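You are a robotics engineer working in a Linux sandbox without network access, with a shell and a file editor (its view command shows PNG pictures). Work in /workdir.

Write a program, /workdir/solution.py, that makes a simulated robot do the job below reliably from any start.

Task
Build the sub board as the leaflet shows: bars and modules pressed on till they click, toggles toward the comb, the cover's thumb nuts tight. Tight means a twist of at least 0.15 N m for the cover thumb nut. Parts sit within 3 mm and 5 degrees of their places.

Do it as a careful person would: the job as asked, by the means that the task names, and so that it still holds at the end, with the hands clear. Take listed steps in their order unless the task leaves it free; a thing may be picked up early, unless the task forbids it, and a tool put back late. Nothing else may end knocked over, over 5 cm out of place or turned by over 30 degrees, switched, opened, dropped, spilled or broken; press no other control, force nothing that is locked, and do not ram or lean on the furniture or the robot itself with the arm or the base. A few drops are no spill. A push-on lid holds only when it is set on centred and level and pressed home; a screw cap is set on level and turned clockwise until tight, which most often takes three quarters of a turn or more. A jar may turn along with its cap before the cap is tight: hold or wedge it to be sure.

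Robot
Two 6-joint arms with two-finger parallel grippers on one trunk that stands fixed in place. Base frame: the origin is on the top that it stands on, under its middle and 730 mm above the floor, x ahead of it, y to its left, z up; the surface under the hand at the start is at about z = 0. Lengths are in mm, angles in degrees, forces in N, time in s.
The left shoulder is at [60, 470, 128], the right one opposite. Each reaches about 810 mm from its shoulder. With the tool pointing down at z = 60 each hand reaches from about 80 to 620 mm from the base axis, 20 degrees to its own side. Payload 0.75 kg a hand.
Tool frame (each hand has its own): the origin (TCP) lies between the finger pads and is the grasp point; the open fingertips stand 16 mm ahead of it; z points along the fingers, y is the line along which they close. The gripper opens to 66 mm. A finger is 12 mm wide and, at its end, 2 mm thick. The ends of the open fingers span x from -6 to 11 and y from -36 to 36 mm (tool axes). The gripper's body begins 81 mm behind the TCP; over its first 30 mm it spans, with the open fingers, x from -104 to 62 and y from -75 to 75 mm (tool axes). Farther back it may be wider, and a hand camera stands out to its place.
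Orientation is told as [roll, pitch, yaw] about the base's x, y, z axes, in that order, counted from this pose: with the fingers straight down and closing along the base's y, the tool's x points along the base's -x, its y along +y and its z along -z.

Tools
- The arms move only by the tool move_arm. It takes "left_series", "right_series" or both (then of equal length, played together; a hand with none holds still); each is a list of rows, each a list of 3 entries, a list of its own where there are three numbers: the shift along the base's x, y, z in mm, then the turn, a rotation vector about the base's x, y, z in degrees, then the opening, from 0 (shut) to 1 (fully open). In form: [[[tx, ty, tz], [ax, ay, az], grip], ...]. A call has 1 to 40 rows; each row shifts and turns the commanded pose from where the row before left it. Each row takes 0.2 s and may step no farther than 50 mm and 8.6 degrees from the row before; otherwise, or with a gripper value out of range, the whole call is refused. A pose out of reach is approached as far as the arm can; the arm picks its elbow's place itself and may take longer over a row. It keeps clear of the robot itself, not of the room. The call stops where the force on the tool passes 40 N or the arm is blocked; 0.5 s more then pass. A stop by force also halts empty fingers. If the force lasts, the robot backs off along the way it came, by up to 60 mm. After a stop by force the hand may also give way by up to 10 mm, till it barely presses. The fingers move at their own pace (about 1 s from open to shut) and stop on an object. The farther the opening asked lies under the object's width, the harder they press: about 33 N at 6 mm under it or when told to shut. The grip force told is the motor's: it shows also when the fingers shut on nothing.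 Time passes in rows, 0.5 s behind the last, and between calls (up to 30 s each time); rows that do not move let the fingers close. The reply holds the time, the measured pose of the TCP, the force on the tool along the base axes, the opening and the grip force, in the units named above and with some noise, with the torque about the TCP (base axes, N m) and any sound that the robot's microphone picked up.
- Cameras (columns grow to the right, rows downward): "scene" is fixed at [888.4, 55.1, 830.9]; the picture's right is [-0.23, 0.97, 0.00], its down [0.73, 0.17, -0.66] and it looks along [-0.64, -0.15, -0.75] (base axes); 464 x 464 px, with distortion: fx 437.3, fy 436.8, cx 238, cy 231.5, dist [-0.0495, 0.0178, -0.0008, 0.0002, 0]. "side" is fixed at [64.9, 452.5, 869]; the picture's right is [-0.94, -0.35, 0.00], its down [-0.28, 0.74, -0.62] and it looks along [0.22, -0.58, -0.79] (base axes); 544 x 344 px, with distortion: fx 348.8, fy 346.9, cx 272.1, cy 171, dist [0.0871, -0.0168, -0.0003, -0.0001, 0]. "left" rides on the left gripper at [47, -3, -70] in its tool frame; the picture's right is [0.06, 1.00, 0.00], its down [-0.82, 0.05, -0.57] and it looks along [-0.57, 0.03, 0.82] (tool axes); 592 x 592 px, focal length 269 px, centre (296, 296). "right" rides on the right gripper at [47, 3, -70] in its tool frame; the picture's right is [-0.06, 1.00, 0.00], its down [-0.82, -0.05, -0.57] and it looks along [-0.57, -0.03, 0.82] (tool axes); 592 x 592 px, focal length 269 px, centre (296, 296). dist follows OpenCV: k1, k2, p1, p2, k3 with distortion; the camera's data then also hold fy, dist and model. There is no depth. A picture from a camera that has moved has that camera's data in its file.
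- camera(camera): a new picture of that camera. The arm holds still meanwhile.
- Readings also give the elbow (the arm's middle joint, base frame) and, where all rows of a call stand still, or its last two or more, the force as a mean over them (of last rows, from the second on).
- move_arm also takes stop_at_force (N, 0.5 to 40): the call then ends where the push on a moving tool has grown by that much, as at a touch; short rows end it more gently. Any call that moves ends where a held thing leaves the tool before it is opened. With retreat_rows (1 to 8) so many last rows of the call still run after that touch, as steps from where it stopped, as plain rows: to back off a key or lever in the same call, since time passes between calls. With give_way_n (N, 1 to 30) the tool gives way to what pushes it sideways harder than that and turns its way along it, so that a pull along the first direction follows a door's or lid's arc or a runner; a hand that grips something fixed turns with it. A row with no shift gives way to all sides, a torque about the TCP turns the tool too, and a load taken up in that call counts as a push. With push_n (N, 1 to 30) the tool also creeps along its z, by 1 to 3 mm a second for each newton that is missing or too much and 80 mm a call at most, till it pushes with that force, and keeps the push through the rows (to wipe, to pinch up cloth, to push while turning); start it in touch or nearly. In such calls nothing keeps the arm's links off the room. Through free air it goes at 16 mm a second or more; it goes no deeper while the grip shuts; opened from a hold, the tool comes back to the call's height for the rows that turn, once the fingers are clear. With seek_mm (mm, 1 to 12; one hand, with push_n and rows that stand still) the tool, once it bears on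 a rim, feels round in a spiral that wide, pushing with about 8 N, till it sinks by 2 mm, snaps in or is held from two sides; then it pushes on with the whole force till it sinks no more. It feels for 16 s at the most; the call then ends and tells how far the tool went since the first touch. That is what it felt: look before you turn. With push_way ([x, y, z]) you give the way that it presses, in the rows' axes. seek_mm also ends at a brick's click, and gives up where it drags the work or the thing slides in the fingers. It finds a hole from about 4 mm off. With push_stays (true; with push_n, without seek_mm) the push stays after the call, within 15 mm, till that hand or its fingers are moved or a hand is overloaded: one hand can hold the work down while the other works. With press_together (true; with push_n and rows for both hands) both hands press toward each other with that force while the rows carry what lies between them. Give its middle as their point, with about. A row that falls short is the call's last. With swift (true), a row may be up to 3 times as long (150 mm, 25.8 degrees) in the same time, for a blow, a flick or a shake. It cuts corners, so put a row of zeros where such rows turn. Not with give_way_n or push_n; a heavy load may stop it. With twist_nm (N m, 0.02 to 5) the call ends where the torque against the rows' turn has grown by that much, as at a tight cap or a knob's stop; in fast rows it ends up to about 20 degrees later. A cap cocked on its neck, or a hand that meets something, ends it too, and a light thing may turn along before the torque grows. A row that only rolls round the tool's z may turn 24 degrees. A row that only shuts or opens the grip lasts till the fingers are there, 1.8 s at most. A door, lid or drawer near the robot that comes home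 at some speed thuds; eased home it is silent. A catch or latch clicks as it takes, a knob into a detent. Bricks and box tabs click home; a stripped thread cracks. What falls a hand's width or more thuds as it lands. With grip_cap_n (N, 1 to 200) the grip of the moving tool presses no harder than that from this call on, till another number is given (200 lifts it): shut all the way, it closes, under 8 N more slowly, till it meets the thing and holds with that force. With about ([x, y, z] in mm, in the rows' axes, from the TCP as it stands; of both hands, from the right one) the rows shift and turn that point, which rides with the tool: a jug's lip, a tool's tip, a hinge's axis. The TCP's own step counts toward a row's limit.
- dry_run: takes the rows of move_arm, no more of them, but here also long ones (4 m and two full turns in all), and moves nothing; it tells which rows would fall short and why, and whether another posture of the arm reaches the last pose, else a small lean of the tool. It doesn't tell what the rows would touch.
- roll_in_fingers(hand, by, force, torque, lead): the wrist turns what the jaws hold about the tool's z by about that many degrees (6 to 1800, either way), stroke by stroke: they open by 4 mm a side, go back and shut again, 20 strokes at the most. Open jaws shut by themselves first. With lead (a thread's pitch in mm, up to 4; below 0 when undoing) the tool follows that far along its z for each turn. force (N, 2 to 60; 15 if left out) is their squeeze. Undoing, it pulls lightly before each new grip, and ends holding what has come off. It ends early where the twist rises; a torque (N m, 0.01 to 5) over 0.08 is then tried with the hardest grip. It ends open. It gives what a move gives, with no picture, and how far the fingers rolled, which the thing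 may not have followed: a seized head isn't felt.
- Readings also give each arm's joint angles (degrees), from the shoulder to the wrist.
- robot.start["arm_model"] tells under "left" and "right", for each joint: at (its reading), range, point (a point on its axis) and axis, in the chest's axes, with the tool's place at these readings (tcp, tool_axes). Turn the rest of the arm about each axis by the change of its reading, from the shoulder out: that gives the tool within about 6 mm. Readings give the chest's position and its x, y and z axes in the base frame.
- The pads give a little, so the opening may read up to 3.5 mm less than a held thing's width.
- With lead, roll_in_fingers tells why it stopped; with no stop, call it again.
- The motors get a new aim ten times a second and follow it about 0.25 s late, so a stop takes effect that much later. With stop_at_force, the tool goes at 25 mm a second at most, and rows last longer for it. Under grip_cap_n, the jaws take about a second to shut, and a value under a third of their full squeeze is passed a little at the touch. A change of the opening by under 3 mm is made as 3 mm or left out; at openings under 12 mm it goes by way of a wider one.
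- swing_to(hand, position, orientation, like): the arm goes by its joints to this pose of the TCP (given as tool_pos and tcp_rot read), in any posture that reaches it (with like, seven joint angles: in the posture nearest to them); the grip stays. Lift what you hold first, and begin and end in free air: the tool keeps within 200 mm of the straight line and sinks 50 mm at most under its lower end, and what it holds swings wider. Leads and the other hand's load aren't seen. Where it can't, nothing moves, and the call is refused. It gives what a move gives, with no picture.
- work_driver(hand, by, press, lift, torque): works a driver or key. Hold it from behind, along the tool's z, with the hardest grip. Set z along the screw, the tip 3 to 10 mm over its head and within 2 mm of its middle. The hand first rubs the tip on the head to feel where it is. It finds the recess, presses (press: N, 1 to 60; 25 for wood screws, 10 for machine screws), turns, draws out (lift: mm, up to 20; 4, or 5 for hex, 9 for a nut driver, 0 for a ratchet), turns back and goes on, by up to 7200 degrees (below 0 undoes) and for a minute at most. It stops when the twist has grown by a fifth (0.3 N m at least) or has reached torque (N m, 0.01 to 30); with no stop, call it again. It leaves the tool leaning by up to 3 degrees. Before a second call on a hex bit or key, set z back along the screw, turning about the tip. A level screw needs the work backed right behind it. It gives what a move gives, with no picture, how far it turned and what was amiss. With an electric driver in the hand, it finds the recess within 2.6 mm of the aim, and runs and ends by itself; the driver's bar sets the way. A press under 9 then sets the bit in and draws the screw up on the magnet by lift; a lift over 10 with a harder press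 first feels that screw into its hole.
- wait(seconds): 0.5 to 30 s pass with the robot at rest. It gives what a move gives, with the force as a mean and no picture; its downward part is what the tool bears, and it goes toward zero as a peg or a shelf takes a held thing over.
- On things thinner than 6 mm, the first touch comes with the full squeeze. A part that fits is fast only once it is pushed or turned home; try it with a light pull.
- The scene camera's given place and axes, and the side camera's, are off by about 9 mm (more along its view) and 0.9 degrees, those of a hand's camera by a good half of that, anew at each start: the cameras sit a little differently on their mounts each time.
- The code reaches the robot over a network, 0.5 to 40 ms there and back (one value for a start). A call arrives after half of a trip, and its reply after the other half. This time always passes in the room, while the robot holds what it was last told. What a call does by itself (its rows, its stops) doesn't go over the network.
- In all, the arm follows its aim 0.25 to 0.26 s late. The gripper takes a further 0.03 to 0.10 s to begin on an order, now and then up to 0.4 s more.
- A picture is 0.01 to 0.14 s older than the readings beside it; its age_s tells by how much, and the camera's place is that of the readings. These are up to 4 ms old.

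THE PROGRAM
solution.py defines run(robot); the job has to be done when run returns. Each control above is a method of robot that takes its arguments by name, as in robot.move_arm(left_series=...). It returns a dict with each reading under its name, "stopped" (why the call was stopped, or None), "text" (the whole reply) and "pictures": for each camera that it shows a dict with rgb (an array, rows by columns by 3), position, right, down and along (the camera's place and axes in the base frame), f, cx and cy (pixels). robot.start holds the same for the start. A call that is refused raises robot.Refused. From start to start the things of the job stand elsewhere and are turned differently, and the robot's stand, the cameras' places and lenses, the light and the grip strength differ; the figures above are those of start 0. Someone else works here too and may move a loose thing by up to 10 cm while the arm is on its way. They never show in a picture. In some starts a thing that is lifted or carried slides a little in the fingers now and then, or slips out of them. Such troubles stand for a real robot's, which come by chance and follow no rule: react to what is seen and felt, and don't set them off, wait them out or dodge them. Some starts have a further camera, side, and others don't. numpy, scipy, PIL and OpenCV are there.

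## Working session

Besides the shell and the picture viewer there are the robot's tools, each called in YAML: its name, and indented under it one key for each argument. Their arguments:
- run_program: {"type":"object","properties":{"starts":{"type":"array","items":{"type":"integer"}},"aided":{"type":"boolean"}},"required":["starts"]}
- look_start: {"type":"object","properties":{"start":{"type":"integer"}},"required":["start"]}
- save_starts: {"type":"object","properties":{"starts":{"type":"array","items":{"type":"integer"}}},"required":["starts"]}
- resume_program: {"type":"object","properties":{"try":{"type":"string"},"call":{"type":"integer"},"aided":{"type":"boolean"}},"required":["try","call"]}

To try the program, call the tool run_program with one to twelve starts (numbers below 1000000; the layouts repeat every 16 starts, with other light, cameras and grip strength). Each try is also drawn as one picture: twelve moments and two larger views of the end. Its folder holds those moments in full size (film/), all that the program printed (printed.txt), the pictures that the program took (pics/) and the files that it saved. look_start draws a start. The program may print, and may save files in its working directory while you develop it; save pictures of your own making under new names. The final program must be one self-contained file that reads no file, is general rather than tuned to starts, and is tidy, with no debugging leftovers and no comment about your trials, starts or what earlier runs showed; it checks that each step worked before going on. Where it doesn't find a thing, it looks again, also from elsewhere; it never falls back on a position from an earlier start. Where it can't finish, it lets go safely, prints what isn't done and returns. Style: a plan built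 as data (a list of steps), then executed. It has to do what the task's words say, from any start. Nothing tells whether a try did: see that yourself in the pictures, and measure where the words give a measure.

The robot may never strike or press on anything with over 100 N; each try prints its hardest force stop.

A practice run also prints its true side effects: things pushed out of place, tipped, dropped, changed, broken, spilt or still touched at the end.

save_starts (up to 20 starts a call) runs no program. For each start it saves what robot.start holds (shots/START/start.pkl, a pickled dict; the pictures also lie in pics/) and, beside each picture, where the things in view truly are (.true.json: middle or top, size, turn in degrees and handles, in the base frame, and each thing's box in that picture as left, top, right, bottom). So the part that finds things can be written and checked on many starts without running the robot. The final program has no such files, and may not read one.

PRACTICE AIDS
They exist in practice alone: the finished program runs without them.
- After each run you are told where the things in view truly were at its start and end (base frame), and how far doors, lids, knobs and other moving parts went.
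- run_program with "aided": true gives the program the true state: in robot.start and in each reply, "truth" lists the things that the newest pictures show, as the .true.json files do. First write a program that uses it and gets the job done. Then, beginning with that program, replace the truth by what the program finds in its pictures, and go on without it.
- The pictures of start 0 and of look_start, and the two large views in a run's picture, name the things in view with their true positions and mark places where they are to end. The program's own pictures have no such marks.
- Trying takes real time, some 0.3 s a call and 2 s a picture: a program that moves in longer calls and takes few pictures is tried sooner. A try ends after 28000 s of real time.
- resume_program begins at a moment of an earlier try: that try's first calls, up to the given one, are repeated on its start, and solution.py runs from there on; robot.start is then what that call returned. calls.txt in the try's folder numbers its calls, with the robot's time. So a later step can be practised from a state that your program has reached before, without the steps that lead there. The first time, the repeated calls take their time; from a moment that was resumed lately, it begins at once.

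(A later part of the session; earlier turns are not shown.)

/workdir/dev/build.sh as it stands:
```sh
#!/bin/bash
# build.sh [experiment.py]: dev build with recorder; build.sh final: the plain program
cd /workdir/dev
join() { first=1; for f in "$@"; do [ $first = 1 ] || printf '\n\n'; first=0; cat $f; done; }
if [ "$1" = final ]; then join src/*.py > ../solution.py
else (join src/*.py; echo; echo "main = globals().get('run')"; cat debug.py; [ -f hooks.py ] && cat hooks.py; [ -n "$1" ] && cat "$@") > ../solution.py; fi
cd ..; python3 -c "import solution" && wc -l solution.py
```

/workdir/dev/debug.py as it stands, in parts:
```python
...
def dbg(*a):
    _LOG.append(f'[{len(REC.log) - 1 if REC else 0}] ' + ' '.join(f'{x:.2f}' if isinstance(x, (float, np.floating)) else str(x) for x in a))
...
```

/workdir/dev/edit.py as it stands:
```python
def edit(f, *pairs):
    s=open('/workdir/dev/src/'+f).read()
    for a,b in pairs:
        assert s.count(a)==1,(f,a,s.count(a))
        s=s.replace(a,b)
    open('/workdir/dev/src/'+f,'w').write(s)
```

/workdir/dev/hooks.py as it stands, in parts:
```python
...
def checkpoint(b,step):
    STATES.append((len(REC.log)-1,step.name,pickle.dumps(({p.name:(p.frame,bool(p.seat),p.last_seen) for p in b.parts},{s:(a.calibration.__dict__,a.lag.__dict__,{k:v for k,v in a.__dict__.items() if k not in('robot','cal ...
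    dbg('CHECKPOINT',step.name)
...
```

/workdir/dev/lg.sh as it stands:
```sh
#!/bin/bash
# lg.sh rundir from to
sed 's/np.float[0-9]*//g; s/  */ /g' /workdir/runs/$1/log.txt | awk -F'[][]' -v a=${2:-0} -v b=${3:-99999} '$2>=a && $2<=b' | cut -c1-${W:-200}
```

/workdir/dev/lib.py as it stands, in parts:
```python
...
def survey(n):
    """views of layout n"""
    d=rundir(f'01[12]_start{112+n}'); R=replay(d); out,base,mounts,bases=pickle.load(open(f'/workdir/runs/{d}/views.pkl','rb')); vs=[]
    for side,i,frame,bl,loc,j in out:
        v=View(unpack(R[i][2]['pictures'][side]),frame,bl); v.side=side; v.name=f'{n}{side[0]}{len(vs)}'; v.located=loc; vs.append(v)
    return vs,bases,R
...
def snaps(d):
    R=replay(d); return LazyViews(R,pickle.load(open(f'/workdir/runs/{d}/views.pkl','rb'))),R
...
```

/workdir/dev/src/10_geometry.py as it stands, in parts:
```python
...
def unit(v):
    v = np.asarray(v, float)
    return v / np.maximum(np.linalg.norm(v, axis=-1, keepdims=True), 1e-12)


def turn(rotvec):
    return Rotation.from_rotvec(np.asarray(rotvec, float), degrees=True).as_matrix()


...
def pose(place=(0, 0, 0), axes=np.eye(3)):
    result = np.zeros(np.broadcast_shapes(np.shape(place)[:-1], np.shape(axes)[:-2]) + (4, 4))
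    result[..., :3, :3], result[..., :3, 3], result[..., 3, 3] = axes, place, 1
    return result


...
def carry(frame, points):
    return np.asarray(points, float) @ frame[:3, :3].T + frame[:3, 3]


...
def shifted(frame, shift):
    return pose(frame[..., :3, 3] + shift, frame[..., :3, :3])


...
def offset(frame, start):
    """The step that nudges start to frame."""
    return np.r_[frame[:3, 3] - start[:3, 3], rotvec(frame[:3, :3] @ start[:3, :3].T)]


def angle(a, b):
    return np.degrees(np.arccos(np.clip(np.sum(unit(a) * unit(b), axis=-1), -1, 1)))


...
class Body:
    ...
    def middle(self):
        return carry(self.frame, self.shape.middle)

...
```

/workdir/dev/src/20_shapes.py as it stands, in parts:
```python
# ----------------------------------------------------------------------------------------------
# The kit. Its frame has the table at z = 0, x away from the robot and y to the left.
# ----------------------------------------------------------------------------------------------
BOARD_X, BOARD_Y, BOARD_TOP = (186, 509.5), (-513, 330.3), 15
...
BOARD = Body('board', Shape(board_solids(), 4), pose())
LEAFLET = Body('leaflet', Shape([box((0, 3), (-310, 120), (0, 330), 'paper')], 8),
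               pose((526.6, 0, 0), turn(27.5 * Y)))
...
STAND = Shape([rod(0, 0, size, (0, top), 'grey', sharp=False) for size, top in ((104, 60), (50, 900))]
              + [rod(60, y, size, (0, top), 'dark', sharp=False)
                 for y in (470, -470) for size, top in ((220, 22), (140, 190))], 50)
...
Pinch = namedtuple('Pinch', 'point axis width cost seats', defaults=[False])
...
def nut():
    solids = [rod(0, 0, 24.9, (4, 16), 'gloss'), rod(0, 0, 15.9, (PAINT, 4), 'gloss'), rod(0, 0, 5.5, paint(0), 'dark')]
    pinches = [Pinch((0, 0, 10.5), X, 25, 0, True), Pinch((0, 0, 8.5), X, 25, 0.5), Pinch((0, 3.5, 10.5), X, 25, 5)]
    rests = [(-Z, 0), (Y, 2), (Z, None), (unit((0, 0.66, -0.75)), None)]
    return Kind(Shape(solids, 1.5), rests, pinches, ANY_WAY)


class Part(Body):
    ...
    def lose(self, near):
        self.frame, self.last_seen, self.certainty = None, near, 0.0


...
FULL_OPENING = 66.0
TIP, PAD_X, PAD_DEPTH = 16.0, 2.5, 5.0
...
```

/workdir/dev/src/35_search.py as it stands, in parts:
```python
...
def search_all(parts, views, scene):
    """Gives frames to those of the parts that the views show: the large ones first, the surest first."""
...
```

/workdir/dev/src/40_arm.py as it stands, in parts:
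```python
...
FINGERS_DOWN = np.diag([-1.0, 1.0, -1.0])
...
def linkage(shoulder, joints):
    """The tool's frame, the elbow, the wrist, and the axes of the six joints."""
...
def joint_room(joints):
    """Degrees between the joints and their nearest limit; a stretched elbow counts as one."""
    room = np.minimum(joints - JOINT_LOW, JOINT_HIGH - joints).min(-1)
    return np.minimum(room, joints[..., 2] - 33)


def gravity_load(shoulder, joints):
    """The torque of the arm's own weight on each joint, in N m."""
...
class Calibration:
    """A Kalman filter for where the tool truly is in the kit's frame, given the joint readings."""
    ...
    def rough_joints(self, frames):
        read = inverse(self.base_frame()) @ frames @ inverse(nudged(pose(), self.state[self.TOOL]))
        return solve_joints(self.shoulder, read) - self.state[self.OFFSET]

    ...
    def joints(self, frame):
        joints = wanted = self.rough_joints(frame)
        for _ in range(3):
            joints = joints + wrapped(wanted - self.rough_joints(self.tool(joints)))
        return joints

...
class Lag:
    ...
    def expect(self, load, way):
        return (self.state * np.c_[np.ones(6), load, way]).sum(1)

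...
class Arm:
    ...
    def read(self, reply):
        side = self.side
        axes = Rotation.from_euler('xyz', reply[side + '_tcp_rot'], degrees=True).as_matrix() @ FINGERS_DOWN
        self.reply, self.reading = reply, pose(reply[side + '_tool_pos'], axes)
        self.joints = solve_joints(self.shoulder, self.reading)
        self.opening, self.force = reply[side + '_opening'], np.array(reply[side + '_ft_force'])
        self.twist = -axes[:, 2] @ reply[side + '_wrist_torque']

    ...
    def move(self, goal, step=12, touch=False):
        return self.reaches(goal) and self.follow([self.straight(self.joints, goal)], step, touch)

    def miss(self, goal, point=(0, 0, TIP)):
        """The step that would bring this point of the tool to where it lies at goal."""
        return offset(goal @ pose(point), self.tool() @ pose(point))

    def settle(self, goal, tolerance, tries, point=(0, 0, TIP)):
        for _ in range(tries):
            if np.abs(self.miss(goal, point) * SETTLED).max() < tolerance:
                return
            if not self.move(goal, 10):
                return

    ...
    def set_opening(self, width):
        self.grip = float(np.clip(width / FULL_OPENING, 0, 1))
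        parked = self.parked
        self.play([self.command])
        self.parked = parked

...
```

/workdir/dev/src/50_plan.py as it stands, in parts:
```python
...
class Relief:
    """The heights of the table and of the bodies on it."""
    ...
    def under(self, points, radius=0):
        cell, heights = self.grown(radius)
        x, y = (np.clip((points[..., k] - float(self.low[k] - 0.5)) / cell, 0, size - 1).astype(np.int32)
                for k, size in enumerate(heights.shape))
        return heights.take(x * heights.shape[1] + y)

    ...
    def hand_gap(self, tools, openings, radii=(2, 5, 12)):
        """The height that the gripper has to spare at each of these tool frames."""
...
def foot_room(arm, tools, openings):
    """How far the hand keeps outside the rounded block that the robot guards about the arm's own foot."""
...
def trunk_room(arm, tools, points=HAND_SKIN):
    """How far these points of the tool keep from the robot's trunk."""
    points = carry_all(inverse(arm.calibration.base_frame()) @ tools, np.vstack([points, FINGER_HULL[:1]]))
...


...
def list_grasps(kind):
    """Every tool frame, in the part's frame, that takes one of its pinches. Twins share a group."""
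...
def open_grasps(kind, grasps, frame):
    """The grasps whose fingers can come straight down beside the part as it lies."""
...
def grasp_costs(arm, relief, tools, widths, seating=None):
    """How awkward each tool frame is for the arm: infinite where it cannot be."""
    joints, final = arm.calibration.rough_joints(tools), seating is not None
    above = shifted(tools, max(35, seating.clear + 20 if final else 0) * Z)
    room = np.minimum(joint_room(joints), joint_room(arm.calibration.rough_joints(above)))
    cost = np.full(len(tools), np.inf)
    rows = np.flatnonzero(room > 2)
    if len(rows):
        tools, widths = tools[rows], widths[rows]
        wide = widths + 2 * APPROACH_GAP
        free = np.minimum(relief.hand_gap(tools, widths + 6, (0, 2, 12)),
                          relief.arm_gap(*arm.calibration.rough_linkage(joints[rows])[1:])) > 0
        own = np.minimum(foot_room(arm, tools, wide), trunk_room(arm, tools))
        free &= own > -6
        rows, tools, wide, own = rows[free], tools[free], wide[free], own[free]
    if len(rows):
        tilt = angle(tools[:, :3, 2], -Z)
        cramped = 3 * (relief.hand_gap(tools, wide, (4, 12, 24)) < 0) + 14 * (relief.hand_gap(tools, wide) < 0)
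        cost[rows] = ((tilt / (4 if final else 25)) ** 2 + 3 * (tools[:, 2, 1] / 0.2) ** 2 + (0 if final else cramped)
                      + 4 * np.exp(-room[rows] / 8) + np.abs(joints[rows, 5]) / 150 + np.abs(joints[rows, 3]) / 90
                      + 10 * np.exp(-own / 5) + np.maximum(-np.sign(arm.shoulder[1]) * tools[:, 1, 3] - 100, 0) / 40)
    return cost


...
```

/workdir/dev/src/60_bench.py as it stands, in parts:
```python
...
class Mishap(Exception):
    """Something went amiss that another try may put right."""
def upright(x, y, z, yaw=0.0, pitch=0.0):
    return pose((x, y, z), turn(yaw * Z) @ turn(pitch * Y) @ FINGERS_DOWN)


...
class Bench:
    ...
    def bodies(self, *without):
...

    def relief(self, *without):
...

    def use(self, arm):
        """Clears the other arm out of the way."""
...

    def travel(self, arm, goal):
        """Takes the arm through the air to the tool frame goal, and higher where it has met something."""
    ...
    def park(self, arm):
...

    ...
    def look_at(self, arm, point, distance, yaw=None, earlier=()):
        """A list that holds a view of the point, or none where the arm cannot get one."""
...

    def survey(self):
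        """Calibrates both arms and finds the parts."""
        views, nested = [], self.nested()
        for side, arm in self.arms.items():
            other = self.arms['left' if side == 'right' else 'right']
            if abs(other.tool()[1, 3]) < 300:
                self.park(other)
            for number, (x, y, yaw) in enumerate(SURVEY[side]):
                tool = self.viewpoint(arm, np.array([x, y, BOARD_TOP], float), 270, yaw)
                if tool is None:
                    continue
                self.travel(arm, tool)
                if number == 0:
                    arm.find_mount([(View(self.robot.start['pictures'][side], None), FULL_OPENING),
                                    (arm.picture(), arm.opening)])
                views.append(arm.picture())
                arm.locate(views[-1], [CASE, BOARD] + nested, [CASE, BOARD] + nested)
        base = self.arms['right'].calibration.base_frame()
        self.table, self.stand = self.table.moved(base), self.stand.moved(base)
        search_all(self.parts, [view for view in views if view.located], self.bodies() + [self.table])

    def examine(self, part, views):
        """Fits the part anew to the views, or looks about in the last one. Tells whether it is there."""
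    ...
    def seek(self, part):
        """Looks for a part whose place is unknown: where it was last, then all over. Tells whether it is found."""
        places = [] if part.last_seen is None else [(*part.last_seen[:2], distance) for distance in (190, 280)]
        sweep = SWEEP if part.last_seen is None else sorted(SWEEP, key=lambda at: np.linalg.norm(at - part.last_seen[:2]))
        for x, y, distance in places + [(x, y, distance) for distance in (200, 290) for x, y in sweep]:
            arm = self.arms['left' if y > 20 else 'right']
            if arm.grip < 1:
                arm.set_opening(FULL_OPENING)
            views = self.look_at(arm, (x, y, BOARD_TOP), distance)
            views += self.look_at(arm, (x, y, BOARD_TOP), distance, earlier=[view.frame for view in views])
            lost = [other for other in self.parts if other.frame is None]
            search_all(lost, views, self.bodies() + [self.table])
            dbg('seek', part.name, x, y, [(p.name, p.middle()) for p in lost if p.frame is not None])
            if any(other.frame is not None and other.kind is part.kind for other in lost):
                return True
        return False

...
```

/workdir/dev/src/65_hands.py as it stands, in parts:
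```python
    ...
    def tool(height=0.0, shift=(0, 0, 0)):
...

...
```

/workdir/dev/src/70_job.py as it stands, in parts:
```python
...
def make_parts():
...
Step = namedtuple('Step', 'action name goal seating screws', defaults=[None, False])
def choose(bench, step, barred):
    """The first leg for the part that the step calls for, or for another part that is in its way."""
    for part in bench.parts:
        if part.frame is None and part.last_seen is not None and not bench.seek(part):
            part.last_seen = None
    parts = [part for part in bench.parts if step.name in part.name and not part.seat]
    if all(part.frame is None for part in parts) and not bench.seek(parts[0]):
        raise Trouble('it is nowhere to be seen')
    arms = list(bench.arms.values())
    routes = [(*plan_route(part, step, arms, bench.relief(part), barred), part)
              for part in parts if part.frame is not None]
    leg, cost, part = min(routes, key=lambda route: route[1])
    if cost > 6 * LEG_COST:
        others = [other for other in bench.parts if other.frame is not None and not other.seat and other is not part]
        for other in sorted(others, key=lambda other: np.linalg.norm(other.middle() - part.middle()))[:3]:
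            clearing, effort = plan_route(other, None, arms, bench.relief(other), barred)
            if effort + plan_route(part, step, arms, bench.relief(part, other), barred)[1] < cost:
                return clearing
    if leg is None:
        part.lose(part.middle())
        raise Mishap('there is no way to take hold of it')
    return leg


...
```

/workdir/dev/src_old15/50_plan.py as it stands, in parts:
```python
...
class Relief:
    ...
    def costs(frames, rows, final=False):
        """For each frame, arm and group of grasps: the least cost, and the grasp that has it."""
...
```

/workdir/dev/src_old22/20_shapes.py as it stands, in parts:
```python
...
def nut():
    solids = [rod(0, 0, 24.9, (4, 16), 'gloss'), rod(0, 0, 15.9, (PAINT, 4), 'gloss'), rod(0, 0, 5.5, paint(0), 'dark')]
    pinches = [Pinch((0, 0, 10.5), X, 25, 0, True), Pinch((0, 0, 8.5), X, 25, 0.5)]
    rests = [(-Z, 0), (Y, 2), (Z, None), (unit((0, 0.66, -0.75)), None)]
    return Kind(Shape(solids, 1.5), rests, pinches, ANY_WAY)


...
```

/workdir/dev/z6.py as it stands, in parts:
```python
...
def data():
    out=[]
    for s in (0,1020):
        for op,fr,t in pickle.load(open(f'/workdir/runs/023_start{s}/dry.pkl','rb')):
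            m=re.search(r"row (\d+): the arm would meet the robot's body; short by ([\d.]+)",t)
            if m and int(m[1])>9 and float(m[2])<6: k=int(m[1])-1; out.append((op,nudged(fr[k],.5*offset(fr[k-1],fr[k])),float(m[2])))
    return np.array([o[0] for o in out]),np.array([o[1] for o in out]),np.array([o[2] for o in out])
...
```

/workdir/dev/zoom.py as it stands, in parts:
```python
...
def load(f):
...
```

```bash
cd /workdir/dev; W=200 ./lg.sh 022_start1019 100 240 | grep -v "in hand\|sunk\|lowered\|bear\|lined" | head -60
```

```text
[100] examine cable entry 1 [((0.83), (0.8)), ((0.84), (0.75))] 0.80 72.12 [ 0.64 -0.1 0.18 -0.05 0.01 -0.02]
[103] descent [ 1.03 -0.54 0.03 -0.13 0.03 -0.26] [0.5 0.6 2.8]
[104] grip 10.10 11 [ 1.13 -0.23 0.42 -0.13 0.03 -0.36] [-0.1 -0.3 -0.39 -0. -0. 0.1 ]
[116] by vision [-0.23 0.1 0.54 0.1 0.08 0.08] []
[123] RESULT cable entry 1 0.63 0.67 [-0.38 0.19 0.54 -0.7 -1.6 0.04] []
[123] CHECKPOINT cable entry
[127] seek cable entry 0 240 -290 [('cable entry 0', array([150.45, 338.61, 30.96]))]
[127] MISHAP cable entry there is no way to take hold of it
[132] NOT LOCATED
[132] seek cable entry 0 150.45 338.61 []
[136] seek cable entry 0 150.45 338.61 []
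[140] seek cable entry 0 320 370 []
[144] seek cable entry 0 300 200 []
[148] seek cable entry 0 140 120 []
[152] seek cable entry 0 450 180 []
[157] seek cable entry 0 290 -90 []
[161] seek cable entry 0 440 -20 []
[165] seek cable entry 0 150 -130 [('cable entry 0', array([ 239.44, -542.23, 11.1 ]))]
[165] LEG cable entry 0 right [ 0. 0. 15.] True [ 239.44 -542.23 -0.15] [ 376.6 -148. 23.6] 0.01
[169] examine cable entry 0 [((0.29), (0.24)), ((0.13), (0.3))] 0.21 86.31 [-6.17 2.37 1.29 -1.98 -6.22 -5.89]
[169] local search ((0.76138705), (0.4881331128509967), array([ 231.89, -523.67, 21.19]))
[169] LEG cable entry 0 right [ 0. 0. 15.] True [ 231.99 -523.22 9.95] [ 376.6 -148. 23.6] 2.31
[173] examine cable entry 0 [((0.62), (0.4)), ((0.54), (0.42))] 0.34 74.37 [ 0.42 0.01 4.69 -2.33 0.57 1.08]
[173] local search ((0.8039143), (0.6624686611421943), array([ 232. , -526.62, 16.27]))
[173] LEG cable entry 0 right [ 0. 0. 15.] False [ 233.24 -515.44 16.34] [ 250. -330. 14.9] 45.36
[178] examine cable entry 0 [((0.7), (0.42)), ((0.72), (0.44))] 0.42 88.78 [ -1.69 -20.01 0.6 -1.35 0.63 -179.22]
[178] LEG cable entry 0 right [ 0. 0. 11.5] False [ 231.54 -535.44 16.94] [ 220. -480. 14.9] 30.05
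[183] examine cable entry 0 [((0.71), (0.44)), ((0.66), (0.32))] 0.43 56.96 [-0.53 -1.91 -3.61 5.63 3.84 4.98]
[186] descent [ 0.47 0.57 0.6 0.06 -0.43 -0.08] [1. 1.4 3.4]
[187] grip 10.10 11 [ 1.2 1.09 1.09 0.16 -0.52 -0.04] [-0.7 -0.5 -0.5 -0.1 0.09 -0.04]
[193] set down [ 1.01 -2.15 -7.01 -1.61 -0.8 0.68] [-0.1 -3.5 30.1]
[193] MISHAP cable entry the hand cannot get down there
[193] DETOUR [ 220. -250. 14.9]
[198] set down [-2.35 -1.62 -5.43 -0.91 1.34 -0.33] [-3.8 -7. 21.3]
[201] LEG cable entry 0 right [ 0. 0. 15.] True [ 222.6 -248.25 14.9 ] [ 376.6 -148. 23.6] 0.00
[206] examine cable entry 0 [((0.25), (0.33)), ((0.39), (0.33))] 0.28 80.03 [ 3.77 0.38 25.14 -154.14 -90.5 -0.38]
[206] local search ((0.6475956), (0.7854722075109501), array([ 223.6 , -250. , 34.17]))
[206] MISHAP cable entry there is no way to take hold of it
[210] seek cable entry 0 223.60 -250.00 [('cable entry 0', array([ 223.99, -249.6 , 32.63]))]
[210] LEG cable entry 0 right [ 0. 0. 15.] False [ 233.66 -243.84 32.6 ] [ 250. -330. 14.9] 44.87
[214] examine cable entry 0 [((0.74), (0.62)), ((0.72), (0.6))] 0.60 93.33 [-0.06 0.01 0.05 -0.03 -0.16 0.04]
[217] descent [-0.16 0.12 -1.42 0.18 -0.09 0.39] [1.2 0. 2.5]
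[218] grip 10.10 11 [-0.18 -0.06 -1.08 -0.13 0.19 0.06] [ 0. 0.05 -0.42 0.3 -0.28 0.34]
[224] set down [ 0.16 -0.54 -0.38 -0.13 0.07 -0.35] [-4.4 0.5 13.4]
[227] LEG cable entry 0 right [ 0. 0. 15.] True [ 249.85 -329.44 14.9 ] [ 376.6 -148. 23.6] 0.00
[232] examine cable entry 0 [((0.93), (0.75)), ((0.88), (0.68))] 0.81 71.03 [ 0.19 -0.25 -0.04 0.13 0.09 0.05]
[235] descent [ 0.45 0.68 0.65 0.09 -0.17 0.14] [0.3 0.5 3.3]
[236] grip 10.10 11 [ 0.03 0.87 1.55 0. -0.11 0.04] [ 0.41 -0.21 -0.89 0.08 -0.05 0.1 ]
```

```bash
cd /workdir/dev; cat w1.py | head -30 | cut -c1-240; grep -A17 "start 11" ../truth_all.txt | grep -i "entry\|nut"
```

```text
# w1.py run calls... : hand views with the believed bodies; name=only these bodies; R=radius close-up about that body
from lib import *
d=sys.argv[1]; V,R=snaps(d); ims=[]; only=os.environ.get('B'); rad=float(os.environ.get('R',0)); size=int(os.environ.get('S',440))
for a in sys.argv[2:]:
    i=min(V,key=lambda k:abs(k-int(a))); v=V[i]; bs=bodies_of(v); show=[b for b in bs if (only in b.name if only else b.name==v.tag)]
    if os.environ.get('RAW'): draw=[]
    else: draw=show+([CASE] if os.environ.get('C') else [])
    if rad:
        pt=np.array(eval(os.environ['P'])) if os.environ.get('P') else show[0].middle()
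        ims.append(closeup(v,pt,rad,size,draw,scene=bs+[CASE,BOARD],r=.6))
    else: ims.append(cv2.resize(overlay(v,draw,1,scene=bs+[CASE,BOARD],r=.6),(size,size)))
sheet(ims,min(len(ims),int(os.environ.get('N',3))))
   cable entry [161, -294, 6] [36, 11, 23] -104 90 [0, 11] 
   cable entry [190, -398, 27] [36, 11, 23] -123 0 [15, 38] 
   cable entry [233, -475, 20] [36, 11, 23] 85 37 [0, 40] 
   cover thumb nut [261, -205, 24] [25, 25, 17] -28 0 [15, 32] 
```

```bash
cd /workdir/dev; python3 - <<'E'
from edit import edit
edit('50_plan.py',('+ 10 * np.exp(-own / 5) +','+ 18 * np.exp(-own / 4.5) +'))
E
cat > z11.py <<'E'
exec(open('lib.py').read())
class Fake: pass
n=12; vs,bases,R=survey(n); F=pickle.load(open(f'found{n}.pkl','rb')); parts=make_parts()
rb=Fake(); rb.start=R[0][2]; b=Bench.__new__(Bench); b.arms={s:Arm(rb,s,bases[s]) for s in ('left','right')}; b.parts=parts; b.leaflet=LEAFLET; b.stand=Body('stand',STAND,bases['right'])
p=parts[-2]; p.frame=F[p.name]; print(p.frame[:3,3],BOARD_X,BOARD_Y,bases['right'][:3,3]); a=b.arms['right']; rel=b.relief(p)
g=list_grasps(p.kind); rows=open_grasps(p.kind,g,p.frame); T=p.frame@g.frames[rows]
for d5 in (0,-3,3):
    a.calibration.state[4]=d5
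    room=foot_room(a,T,g.widths[rows]+10); c=grasp_costs(a,rel,T,g.widths[rows]); lean=angle(T[:,:3,2],-Z).round(); pin=g.groups[rows]//48
    free=rel.hand_gap(T,g.widths[rows]+6,(0,2,12))>0; jr=joint_room(a.calibration.rough_joints(T))
    for k in (0,2):
        print('d5',d5,'pinch',k,' | '.join('%d: room %.0f free %.0f cost %.0f'%(l,room[m].max(),room[m&free&(jr>2)].max(initial=-99),c[m].min()) for l in (0,15,30,45,60) for m in [(lean==l)&(pin==k)] if m.any()))
E
python3 z11.py; cat all5.sh
```

```text
[ 170.85 -412.06    0.03] (186, 509.5) (-513, 330.3) [-3.07 -1.59 -2.61]
d5 0 pinch 0 0: room -9 free -9 cost inf | 15: room 8 free 1 cost 15 | 30: room 9 free 2 cost 33 | 45: room 9 free -47 cost inf | 60: room 9 free -99 cost inf
d5 0 pinch 2 0: room -5 free -12 cost inf | 15: room 11 free 5 cost 10 | 30: room 12 free -1 cost 28 | 45: room 12 free -47 cost inf | 60: room 12 free -99 cost inf
d5 -3 pinch 0 0: room -15 free -15 cost inf | 15: room -2 free -9 cost inf | 30: room -0 free -7 cost inf | 45: room 1 free -43 cost inf | 60: room 4 free -99 cost inf
d5 -3 pinch 2 0: room -11 free -18 cost inf | 15: room 1 free -6 cost 70 | 30: room 3 free -10 cost inf | 45: room 5 free -45 cost inf | 60: room 7 free -99 cost inf
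d5 3 pinch 0 0: room -2 free -3 cost 52 | 15: room 12 free 8 cost 4 | 30: room 19 free 12 cost 20 | 45: room 17 free -44 cost inf | 60: room 15 free -99 cost inf
d5 3 pinch 2 0: room 1 free -6 cost inf | 15: room 15 free 8 cost 6 | 30: room 22 free 9 cost 5 | 45: room 20 free -43 cost inf | 60: room 18 free -99 cost inf
(python3 t5.py 0 1 2 3 4 5 6 7 > o1.txt &  python3 t5.py 8 9 10 11 12 13 14 15 > o2.txt; wait); python3 ev.py
```

```bash
cd /workdir/dev; cat > z12.py <<'E'
exec(open('lib.py').read())
class A: pass
kind=nut(); g=list_grasps(kind); rel=Relief([BOARD])
for d in sorted(os.path.basename(p) for p in glob.glob('/workdir/runs/02[012]_*')):
    st=pickle.loads(pickle.load(open(f'/workdir/runs/{d}/states.pkl','rb'))[-1][2]); n=int(d.split('start')[1])%16; sh={2:-50,10:50,11:50,13:50}.get(n,0)
    a=A(); a.side='right'; a.shoulder=np.array([60,-470,127.9]); a.calibration=Calibration(a.shoulder,pose()); a.calibration.__dict__.update(st[1]['right'][0])
    f=pose((171,-412-sh,0)); rows=open_grasps(kind,g,f); T=f@g.frames[rows]
    room=foot_room(a,T,g.widths[rows]+10); c=grasp_costs(a,rel,T,g.widths[rows])+g.costs[rows]; k=c.argmin()
    free=(rel.hand_gap(T,g.widths[rows]+6,(0,2,12))>0)&(joint_room(a.calibration.rough_joints(T))>2)
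    print(d[4:],'off',a.calibration.state[:6].round(1),'best free room %.0f'%room[free].max(),'any %.0f'%room.max(),'chosen room %.0f lean %.0f pinch %d cost %.0f'%(room[k],angle(T[k,:3,2],-Z),g.groups[rows][k]//48,c[k]))
E
python3 z12.py
```

```text
start0 off [-0.2 -0.4 -0.4  0.8  1.7  1.2] best free room 1 any 8 chosen room 1 lean 15 pinch 2 cost 23
start10 off [-0.1  0.1  0.1 -1.1  3.2 -0.1] best free room 2 any 11 chosen room 2 lean 15 pinch 2 cost 33
start3 off [ 1.8  0.2  0.1 -6.3 -1.2  0. ] best free room 0 any 11 chosen room -2 lean 15 pinch 2 cost 36
start5 off [-0.1  0.6  0.   0.5  0.1 -1.4] best free room 1 any 9 chosen room 1 lean 15 pinch 2 cost 24
start1 off [ 1.3 -0.7  0.3 -4.3 -2.   0.4] best free room -0 any 10 chosen room -1 lean 15 pinch 2 cost 29
start10 off [-0.2 -0.2  0.3 -1.   3.2 -0.1] best free room 2 any 10 chosen room 2 lean 15 pinch 2 cost 34
start11 off [-0.1  0.   0.2  0.1 -0.6 -1.6] best free room 1 any 9 chosen room 0 lean 15 pinch 2 cost 25
start12 off [-0.1  0.1  0.2  1.  -1.8 -2.6] best free room 1 any 11 chosen room 1 lean 15 pinch 2 cost 24
start13 off [ 0.1  0.7  0.3 -1.   1.4  0.3] best free room 3 any 10 chosen room 0 lean 15 pinch 2 cost 26
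start15 off [-0.9 -0.1 -0.2  4.1  0.8  0.1] best free room 3 any 7 chosen room 3 lean 15 pinch 2 cost 19
start2 off [-0.1  0.4  0.  -0.3 -0.2 -1.9] best free room 1 any 8 chosen room -0 lean 15 pinch 2 cost 28
start7 off [-1.  -0.2 -0.2  3.6  0.2 -0.6] best free room 3 any 8 chosen room 3 lean 15 pinch 2 cost 18
start1008 off [-0.2 -0.4 -0.3  0.9  1.6  1.1] best free room 0 any 7 chosen room 0 lean 15 pinch 2 cost 26
start1009 off [ 1.3 -0.7  0.2 -4.3 -2.   0.4] best free room -1 any 9 chosen room -1 lean 15 pinch 2 cost 30
start1011 off [ 1.8  0.4  0.1 -6.3 -1.3 -0. ] best free room 0 any 11 chosen room -2 lean 15 pinch 2 cost 36
start1012 off [ 0.8  0.3  0.5 -3.8  1.3 -2. ] best free room 0 any 8 chosen room 0 lean 15 pinch 2 cost 39
start1014 off [ 0.3  0.2  0.2 -1.2 -2.1  1.3] best free room 1 any 10 chosen room 1 lean 15 pinch 2 cost 24
start1016 off [-1.8  0.1  0.1  6.9 -1.4 -0.7] best free room 7 any 17 chosen room 3 lean 15 pinch 0 cost 9
start1017 off [-0.6 -0.4 -0.1  2.   0.1 -0.1] best free room 2 any 8 chosen room 2 lean 15 pinch 2 cost 21
start1019 off [-0.1  0.1 -0.   0.1 -0.5 -1.6] best free room 1 any 9 chosen room 0 lean 15 pinch 2 cost 26
start1020 off [-0.1 -0.1  0.2  1.  -1.7 -2.6] best free room 0 any 10 chosen room 0 lean 15 pinch 2 cost 25
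start1022 off [-0.8 -0.1  0.6  1.3  1.5 -2.8] best free room 4 any 11 chosen room -0 lean 15 pinch 2 cost 27
```

```bash
cd /workdir/dev; cat > z13.py <<'E'
exec(open('lib.py').read())
class A: pass
rel=Relief([BOARD]); st=pickle.loads(pickle.load(open(f'/workdir/runs/022_start1020/states.pkl','rb'))[-1][2])
a=A(); a.side='right'; a.shoulder=np.array([60,-470,127.9]); a.calibration=Calibration(a.shoulder,pose()); a.calibration.__dict__.update(st[1]['right'][0])
f=pose((171.2,-412,0))
for z in (10.5,13):
  for off in (0,3.5,5):
    for step in (30,15):
        kind=nut()._replace(pinches=[Pinch((0,off,z),X,25,0)],twins=[pose(axes=turn(k*Z)) for k in range(0,360,step)])
        g=list_grasps(kind); rows=open_grasps(kind,g,f); T=f@g.frames[rows]
        room=foot_room(a,T,g.widths[rows]+10); free=(rel.hand_gap(T,g.widths[rows]+6,(0,2,12))>0)&(joint_room(a.calibration.rough_joints(T))>2)
        k=np.argmax(np.where(free,room,-99)); print(z,off,step,'room %.1f lean %.0f'%(room[k],angle(T[k,:3,2],-Z)),'y axis',T[k,:3,1],'x',T[k,:3,0],'gap wide %.1f'%rel.hand_gap(T[k:k+1],35)[0],'q',a.calibration.rough_joints(T[k]).round())
E
python3 z13.py; python3 - <<'E'
import pickle,sys
sys.path.insert(0,'/workdir/dev')
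from lib import *
V,R=snaps('022_start1020'); print([k for k in V if k>920])
E
```

```text
10.5 0 30 room -1.9 lean 30 y axis [-0. -1.  0.] x [ 0.87 -0.   -0.5 ] gap wide -1.5 q [  15.   -3.  145.    7.   69. -167.]
10.5 0 15 room 2.5 lean 15 y axis [-0.26  0.97  0.  ] x [-0.93 -0.25  0.26] gap wide -1.7 q [ 23. -15. 151.   2.  60.   9.]
10.5 3.5 30 room 0.6 lean 15 y axis [0. 1. 0.] x [-0.97  0.    0.26] gap wide 0.3 q [ 19. -15. 151.   5.  59.  18.]
10.5 3.5 15 room 0.6 lean 15 y axis [0. 1. 0.] x [-0.97  0.    0.26] gap wide 0.3 q [ 19. -15. 151.   5.  59.  18.]
10.5 5 30 room 2.1 lean 15 y axis [0. 1. 0.] x [-0.97  0.    0.26] gap wide -1.7 q [ 18. -14. 151.   5.  59.  17.]
10.5 5 15 room 2.1 lean 15 y axis [0. 1. 0.] x [-0.97  0.    0.26] gap wide -1.7 q [ 18. -14. 151.   5.  59.  17.]
13 0 30 room -1.9 lean 30 y axis [-0. -1.  0.] x [ 0.87 -0.   -0.5 ] gap wide 1.0 q [  15.   -4.  145.    7.   70. -167.]
13 0 15 room 2.5 lean 15 y axis [-0.26  0.97  0.  ] x [-0.93 -0.25  0.26] gap wide 0.8 q [ 23. -15. 151.   1.  61.   9.]
13 3.5 30 room 0.7 lean 30 y axis [0. 1. 0.] x [-0.87  0.    0.5 ] gap wide -1.6 q [ 15.  -2. 143.   7.  70.  12.]
13 3.5 15 room 0.7 lean 30 y axis [0. 1. 0.] x [-0.87  0.    0.5 ] gap wide -1.6 q [ 15.  -2. 143.   7.  70.  12.]
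13 5 30 room 2.2 lean 30 y axis [0. 1. 0.] x [-0.87  0.    0.5 ] gap wide -1.6 q [ 15.  -2. 143.   7.  70.  12.]
13 5 15 room 2.2 lean 30 y axis [0. 1. 0.] x [-0.87  0.    0.5 ] gap wide -1.6 q [ 15.  -2. 143.   7.  70.  12.]
[921, 923, 950, 966, 982, 998, 1014, 1030, 1046, 1062, 1078]
```

```bash
cd /workdir/dev; cat > x9.py <<'E'
def main(robot):
    b=Bench(robot,make_parts()); b.survey(); a=b.arms['right']; b.use(a)
    p=min((q for q in b.parts if 'nut' in q.name and q.frame is not None),key=lambda q:q.frame[1,3])
    vs=b.look_at(a,p.middle(),150); vs+=b.look_at(a,p.middle(),150,earlier=[v.frame for v in vs]); b.examine(p,vs); dbg('nut',p.frame[:3,3]); checkpoint(b,Step(None,'looked',None))
    rel=b.relief(p); f=pose(p.frame[:3,3]); a.set_opening(33); out=[]
    for z,off in ((10.5,0),(10.5,3.5),(13,0),(13,3.5)):
        kind=nut()._replace(pinches=[Pinch((0,off,z),X,25,0)],twins=[pose(axes=turn(k*Z)) for k in range(0,360,15)])
        g=list_grasps(kind); rows=open_grasps(kind,g,f); T=f@g.frames[rows]
        room=foot_room(a,T,33); free=(rel.hand_gap(T,31,(0,2,12))>0)&(joint_room(a.calibration.rough_joints(T))>2)
        for k in np.argsort(-np.where(free,room,-99))[:8]:
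            qs=np.array([a.calibration.joints(shifted(T[k],h*Z)) for h in (160,100,70,50,40,30,20,10,5,0)]); way=np.sign(qs[-1]-qs[-3])
            qs=qs+a.lag.expect(gravity_load(a.shoulder,qs[-1]),way)
            fr=linkage(a.shoulder,np.vstack([np.linspace(a.joints,qs[0],9)[1:-1],qs]))[0]; rows_=[]; c=a.command
            for x in fr: s=offset(x,c); rows_.append([s[:3].tolist(),s[3:].tolist(),a.grip]); c=x
            t=robot.dry_run(right_series=rows_)['text']
            dbg(z,off,'room',room[k],'lean',angle(T[k,:3,2],-Z),T[k,:3,1],t[:120].replace('right hand would fall short: ','').replace("the arm would meet the robot's body",''))
    a.set_opening(66)
    def drag(way,behind,lean,newtons):
        top=p.middle()*(1,1,0)+(p.frame[2,3]+16)*Z-behind*way; out=unit((top-a.shoulder)*(1,1,0))
        axes=np.array([turn(lean*np.cross(Z,out))@turn(d*Z)@FINGERS_DOWN for d in range(0,360,15)])
        T=pose(top-axes@(PAD_X,0,TIP),axes); room=np.minimum(foot_room(a,T,0),joint_room(a.calibration.rough_joints(T))); t=T[room.argmax()]; dbg('drag room',room.max(),t[:3,1])
        a.set_opening(0); b.travel(a,shifted(t,30*Z)); a.move(shifted(t,8*Z),10); a.settle(shifted(t,6*Z),1,3)
        for depth in (1,3,5,7):
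            ok=a.move(shifted(t,-depth*Z),4,touch=True); dbg('down',ok,a.miss(t),a.force)
            if a.force[2]>newtons or not ok: break
        for k in (15,30):
            ok=a.move(shifted(t,-depth*Z+k*way),4,touch=True); dbg('along',ok,a.miss(t),a.force)
        a.move(shifted(a.tool(),40*Z)); a.set_opening(66); before=p.middle()
        vs=b.look_at(a,before+20*way,150); vs+=b.look_at(a,before+20*way,150,earlier=[v.frame for v in vs])
        p.lose(before); search_all([p],vs,b.bodies()+[b.table]); dbg('moved',p.middle()-before,angle(p.frame[:3,2],Z))
    drag(Y,3,20,5); drag(-X,3,10,9); drag(unit((1,1,0)),0,0,3)
    b.park(a)
E
./build.sh x9.py
```

```text
2398 solution.py
```

run_program:
  starts: [1020]
  aided: true

```text
start 1020: the program ran to its end; ended at 130 s after 101 calls; force stops 0; side effects: none; picture: runs/024_start1020/film.png
truly, at the start (base frame, mm): comb busbar middle [412.0, -69.0, 22.0], turned 91.0 degrees; cable entry middle [220.0, -248.0, 27.0], turned -127.0 degrees; cable entry middle [286.0, -383.0, 27.0], turned -29.0 degrees; cable entry middle [238.0, -403.0, 27.0], turned -67.0 degrees; sub board cover middle [463.0, -438.0, 40.0], turned -168.0 degrees; main switch middle [408.0, 197.0, 55.0], turned -90.0 degrees; earth leakage breaker middle [408.0, 112.0, 55.0], turned -90.0 degrees; twenty five amp breaker middle [263.0, 152.0, 55.0], turned -90.0 degrees; twenty amp breaker middle [263.0, 277.0, 55.0], turned -90.0 degrees; twenty amp breaker middle [263.0, 87.0, 55.0], turned -90.0 degrees; ten amp breaker middle [408.0, 272.0, 55.0], turned -90.0 degrees; six amp breaker middle [263.0, 215.0, 55.0], turned -90.0 degrees; blank module middle [448.0, 37.0, 51.0], turned -90.0 degrees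; earth bar middle [483.0, -156.0, 28.0], turned -90.0 degrees; neutral bar middle [440.0, -274.0, 22.0], turned -22.0 degrees; cover thumb nut middle [141.0, -358.0, 9.0], turned -73.0 degrees
truly, at the end (base frame, mm): comb busbar middle [412.0, -69.0, 22.0], turned 91.0 degrees; cable entry middle [220.0, -248.0, 27.0], turned -127.0 degrees; cable entry middle [286.0, -383.0, 27.0], turned -29.0 degrees; cable entry middle [238.0, -403.0, 27.0], turned -67.0 degrees; sub board cover middle [463.0, -438.0, 40.0], turned -168.0 degrees; main switch middle [408.0, 197.0, 55.0], turned -90.0 degrees; earth leakage breaker middle [408.0, 112.0, 55.0], turned -90.0 degrees; twenty five amp breaker middle [263.0, 152.0, 55.0], turned -90.0 degrees; twenty amp breaker middle [263.0, 277.0, 55.0], turned -90.0 degrees; twenty amp breaker middle [263.0, 87.0, 55.0], turned -90.0 degrees; ten amp breaker middle [408.0, 272.0, 55.0], turned -90.0 degrees; six amp breaker middle [263.0, 215.0, 55.0], turned -90.0 degrees; blank module middle [448.0, 37.0, 51.0], turned -90.0 degrees; earth bar middle [483.0, -156.0, 28.0], turned -90.0 degrees; neutral bar middle [440.0, -274.0, 22.0], turned -22.0 degrees; cover thumb nut middle [141.0, -358.0, 9.0], turned -73.0 degrees
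```

```bash
cd /workdir/dev; W=190 ./lg.sh 024_start1020 20 200
```

```text
[22] SURVEY missing ['cable entry 0']
[22] CHECKPOINT survey
[26] examine cover thumb nut 0 [((0.6), (0.46)), ((0.54), (0.32))] 0.38 39.97 [-1.29 1.43 -0.82 6.41 3.78 0.07]
[26] nut [ 169.75 -410.77 -0.85]
[26] CHECKPOINT looked
[28] 10.50 0 room 0.92 lean 15.00 [-0.26 0.97 0. ] row 10, 11, 12, 13, 14, 15, 16, 17 (row 10: ; short by 8
[29] 10.50 0 room 0.92 lean 15.00 [-0.26 0.97 0. ] row 10, 11, 12, 13, 14, 15, 16, 17 (row 10: ; short by 8
[30] 10.50 0 room -1.44 lean 15.00 [ 0.26 -0.97 0. ] row 10, 11, 12, 13, 14, 15, 16, 17 (row 10: ; short by 6
[31] 10.50 0 room -1.44 lean 15.00 [ 0.26 -0.97 0. ] row 10, 11, 12, 13, 14, 15, 16, 17 (row 10: ; short by 6
[32] 10.50 0 room -2.40 lean 30.00 [-0. -1. 0.] row 10, 11, 12, 13, 14, 15, 16, 17 (row 10: ; short by 5
[33] 10.50 0 room -2.40 lean 30.00 [-0. -1. 0.] row 10, 11, 12, 13, 14, 15, 16, 17 (row 10: ; short by 5
[34] 10.50 0 room -4.27 lean 15.00 [0. 1. 0.] row 10, 11, 12, 13, 14, 15, 16, 17 (row 10: ; short by 9
[35] 10.50 0 room -4.27 lean 15.00 [0. 1. 0.] row 10, 11, 12, 13, 14, 15, 16, 17 (row 10: ; short by 9
[36] 10.50 3.50 room -0.63 lean 15.00 [-0.5 0.87 0. ] row 10, 11, 12, 13, 14, 15, 16, 17 (row 10: ; short by 9
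[37] 10.50 3.50 room -0.84 lean 15.00 [0. 1. 0.] row 10, 11, 12, 13, 14, 15, 16, 17 (row 10: ; short by 7
[38] 10.50 3.50 room -2.57 lean 15.00 [-0.26 0.97 0. ] row 10, 11, 12, 13, 14, 15, 16, 17 (row 10: ; short by 9
[39] 10.50 3.50 room -3.30 lean 15.00 [-0. -1. 0.] row 10, 11, 12, 13, 14, 15, 16, 17 (row 10: ; short by 6
[40] 10.50 3.50 room -4.47 lean 15.00 [ 0.26 -0.97 0. ] row 10, 11, 12, 13, 14, 15, 16, 17 (row 10: ; short by 8
[41] 10.50 3.50 room -5.81 lean 30.00 [-0. -1. 0.] row 10, 11, 12, 13, 14, 15, 16, 17 (row 10: ; short by 7
[42] 10.50 3.50 room -7.70 lean 15.00 [0. 1. 0.] row 10, 11, 12, 13, 14, 15, 16, 17 (row 10: ; short by 1
[43] 10.50 3.50 room -8.74 lean 0.00 [-0.26 0.97 0. ] row 12, 13, 14, 15, 16, 17 (row 12: ; short by 12.0 mm a
[44] 13 0 room 2.86 lean 15.00 [-0.5 0.87 0. ] row 10, 11, 12, 13, 14, 15, 16, 17 (row 10: ; short by 5
[45] 13 0 room 2.86 lean 15.00 [-0.5 0.87 0. ] row 10, 11, 12, 13, 14, 15, 16, 17 (row 10: ; short by 5
[46] 13 0 room 0.92 lean 15.00 [-0.26 0.97 0. ] row 10, 11, 12, 13, 14, 15, 16, 17 (row 10: ; short by 5
[47] 13 0 room 0.92 lean 15.00 [-0.26 0.97 0. ] row 10, 11, 12, 13, 14, 15, 16, 17 (row 10: ; short by 5
[48] 13 0 room -1.00 lean 15.00 [ 0.26 -0.97 0. ] row 10, 11, 12, 13, 14, 15, 16, 17 (row 10: ; short by 4
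[49] 13 0 room -1.00 lean 15.00 [ 0.26 -0.97 0. ] row 10, 11, 12, 13, 14, 15, 16, 17 (row 10: ; short by 4
[50] 13 0 room -2.40 lean 30.00 [-0. -1. 0.] row 10, 11, 12, 13, 14, 15, 16, 17 (row 10: ; short by 4
[51] 13 0 room -2.40 lean 30.00 [-0. -1. 0.] row 10, 11, 12, 13, 14, 15, 16, 17 (row 10: ; short by 4
[52] 13 3.50 room 1.01 lean 30.00 [-0. -1. 0.] row 11, 12, 13, 14, 15, 16, 17 (row 11: ; short by 22.0 
[53] 13 3.50 room -0.63 lean 15.00 [-0.5 0.87 0. ] row 10, 11, 12, 13, 14, 15, 16, 17 (row 10: ; short by 6
[54] 13 3.50 room -0.84 lean 15.00 [0. 1. 0.] row 10, 11, 12, 13, 14, 15, 16, 17 (row 10: ; short by 5
[55] 13 3.50 room -2.56 lean 15.00 [-0.26 0.97 0. ] row 10, 11, 12, 13, 14, 15, 16, 17 (row 10: ; short by 6
[56] 13 3.50 room -3.30 lean 15.00 [-0. -1. 0.] row 10, 11, 12, 13, 14, 15, 16, 17 (row 10: ; short by 4
[57] 13 3.50 room -4.47 lean 15.00 [ 0.26 -0.97 0. ] row 10, 11, 12, 13, 14, 15, 16, 17 (row 10: ; short by 5
[58] 13 3.50 room -5.81 lean 30.00 [-0. -1. 0.] row 10, 11, 12, 13, 14, 15, 16, 17 (row 10: ; short by 5
[59] 13 3.50 room -7.70 lean 15.00 [0. 1. 0.] row 10, 11, 12, 13, 14, 15, 16, 17 (row 10: ; short by 7
[60] drag room 6.54 [-0.81 -0.47 0.34]
[65] down True [-1.84 -0.18 -1.34 -0.07 -0.08 -0.1 ] [-2.8 0.2 23.1]
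[66] along True [ -3.33 -11.29 -1.04 0.71 -0.05 0.44] [-3.6 -9. 17.2]
[67] along True [ -3.01 -26.01 -0.87 0.58 0.06 0.57] [-1.8 -8.4 18.9]
[73] moved [ 2.38 26.33 0.99] 0.02
[73] drag room 18.05 [-0.71 0.71 0.03]
[78] down True [-0.92 -0.72 -0.27 -0.2 0.28 -0.06] [ 0.4 0.3 12.4]
[79] along True [13.35 0.04 -0.49 -0.02 0.13 -0.07] [4.8 2.6 1.4]
[80] along True [20.06 -0.33 -0.8 0.09 -0.19 -0.05] [ 4.4 2.3 -1.1]
[86] moved [-14.79 1.22 -0.32] 0.01
[86] drag room -4.19 [-0.71 0.71 0. ]
[89] SAID ["right hand out of reach, approached as far as the arm can: row 4 (row 4: the arm would meet the robot's body; short by 4.0 mm and 0.0 degrees)"]
[90] SAID ["right hand out of reach, approached as far as the arm can: row 2 (row 2: the arm would meet the robot's body; short by 4.0 mm and 0.0 degrees)"]
[91] SAID ["right hand out of reach, approached as far as the arm can: row 3 (row 3: the arm would meet the robot's body; short by 3.0 mm and 0.0 degrees)"]
[91] down False [ -4.48 1.84 -13.32 0.22 -0.21 0.58] [ 0.3 -1.5 3.5]
[92] along True [-12.14 -10.4 -0.22 -0.3 0.24 0.27] [-1.3 -2.7 6. ]
[93] along True [-20.63 -18.83 1.39 0.11 -0.2 0.28] [-3.2 -4.2 0. ]
[100] moved [-0.32 -0.99 -0.1 ] 0.02
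[101] cpu 31.98
```

```bash
cd /workdir/dev; python3 - <<'E'
from edit import edit
edit('20_shapes.py',(''', Pinch((0, 0, 8.5), X, 25, 0.5), Pinch((0, 3.5, 10.5), X, 25, 5)]''',''', Pinch((0, 0, 8.5), X, 25, 0.5)]'''))
edit('50_plan.py',
('''        own = np.minimum(foot_room(arm, tools, wide), trunk_room(arm, tools))
        free &= own > -6
''','''        own = np.minimum(foot_room(arm, tools, wide), trunk_room(arm, tools) + 6)
        free &= own > 0
'''))
edit('60_bench.py',
('''    def survey(self):''','''    def look_twice(self, arm, point, distance):
        """Views of the point from two sides, with the fingers out of the way."""
        if arm.grip < 1:
            arm.set_opening(FULL_OPENING)
        views = self.look_at(arm, point, distance)
        return views + self.look_at(arm, point, distance, earlier=[view.frame for view in views])

    def survey(self):'''),
('''            arm = self.arms['left' if y > 20 else 'right']
            if arm.grip < 1:
                arm.set_opening(FULL_OPENING)
            views = self.look_at(arm, (x, y, BOARD_TOP), distance)
            views += self.look_at(arm, (x, y, BOARD_TOP), distance, earlier=[view.frame for view in views])
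''','''            views = self.look_twice(self.arms['left' if y > 20 else 'right'], (x, y, BOARD_TOP), distance)
'''))
edit('65_hands.py',
('''# ----------------------------------------------------------------------------------------------
# Seating a part.''','''def plan_drag(arm, relief, part):
    """The tool frame at which the shut fingers touch the part's top, and a free level way out from the arm's foot."""
    middle, points = part.middle(), carry(part.frame, part.shape.points)
    top = np.r_[middle[:2], Relief([part]).under(middle, 2)]
    sideways = np.cross(Z, unit((top - arm.shoulder) * (1, 1, 0)))
    axes = np.array([turn(lean * sideways) @ turn(degrees * Z) @ FINGERS_DOWN
                     for lean in (0, 10, 20, 30) for degrees in range(0, 360, 15)])
    tools = pose(top - axes @ (PAD_X, 0, TIP), axes)
    room = np.minimum(foot_room(arm, tools, 0), 2 * joint_room(arm.calibration.rough_joints(tools)))
    tool = tools[np.argmax(np.where(relief.hand_gap(tools, 0) > 0, room, -np.inf))]
    ways = turn(np.arange(0, 360, 15.0)[:, None] * Z) @ (30 * X)
    gap = np.min([relief.gap(points + share * ways[:, None], 0) for share in (0.3, 0.6, 1)], axis=0)
    free = (gap > min(relief.gap(points, 0), 0) - 1) & (relief.under(middle + ways) > relief.under(middle) - 1)
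    gain = np.where(free, foot_room(arm, shifted(tool, ways), 0) - foot_room(arm, tool[None], 0), 0)
    return shifted(tool, -0.1 * ways[gain.argmax()]), ways[gain.argmax()] if gain.max() > 5 else None


def draw_out(bench, part):
    """Drags a part by its top away from an arm's foot, if it lies where the robot keeps the fingers from it."""
    arm = bench.arms['left' if part.middle()[1] > 0 else 'right']
    if foot_room(arm, upright(*part.middle())[None], FULL_OPENING) > 10:
        return
    views = bench.look_twice(arm, part.middle(), 130 + part.shape.radius)
    if not views or not bench.examine(part, views):
        return
    tool, way = plan_drag(arm, bench.relief(part), part)
    dbg('drag', part.name, tool[:3, 3], angle(tool[:3, 2], -Z), way, foot_room(arm, tool[None], 0))
    if way is None:
        return
    arm.set_opening(0)
    bench.travel(arm, shifted(tool, 30 * Z))
    arm.settle(shifted(tool, 7 * Z), 1, 4)
    height, share = 4.0, 0.0
    while share < 1 and height > -7 and arm.move(shifted(tool, height * Z + share * way), 4, touch=True):
        dbg('  dragged', height, share, arm.miss(tool), arm.force)
        if arm.force[2] < 8:
            height -= 1.2
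        else:
            share += 0.24
    arm.move(shifted(arm.tool(), 50 * Z))


# ----------------------------------------------------------------------------------------------
# Seating a part.'''))
edit('70_job.py',
('''    if leg is None:
        part.lose(part.middle())
        raise Mishap('there is no way to take hold of it')
''','''    if leg is None or (len(barred) > 1 and foot_room(leg.arm, (leg.origin @ leg.grasp)[None], leg.width) < 12):
        barred.clear()
        place = part.middle()
        draw_out(bench, part)
        part.lose(place)
        raise Mishap('there is no way to take hold of it')
'''))
E
./build.sh; (timeout 570 ./all5.sh 2>&1 | tail -30 | cut -c1-200)
```

```text
2414 solution.py
timeout: failed to run command ‘./all5.sh’: Permission denied
```

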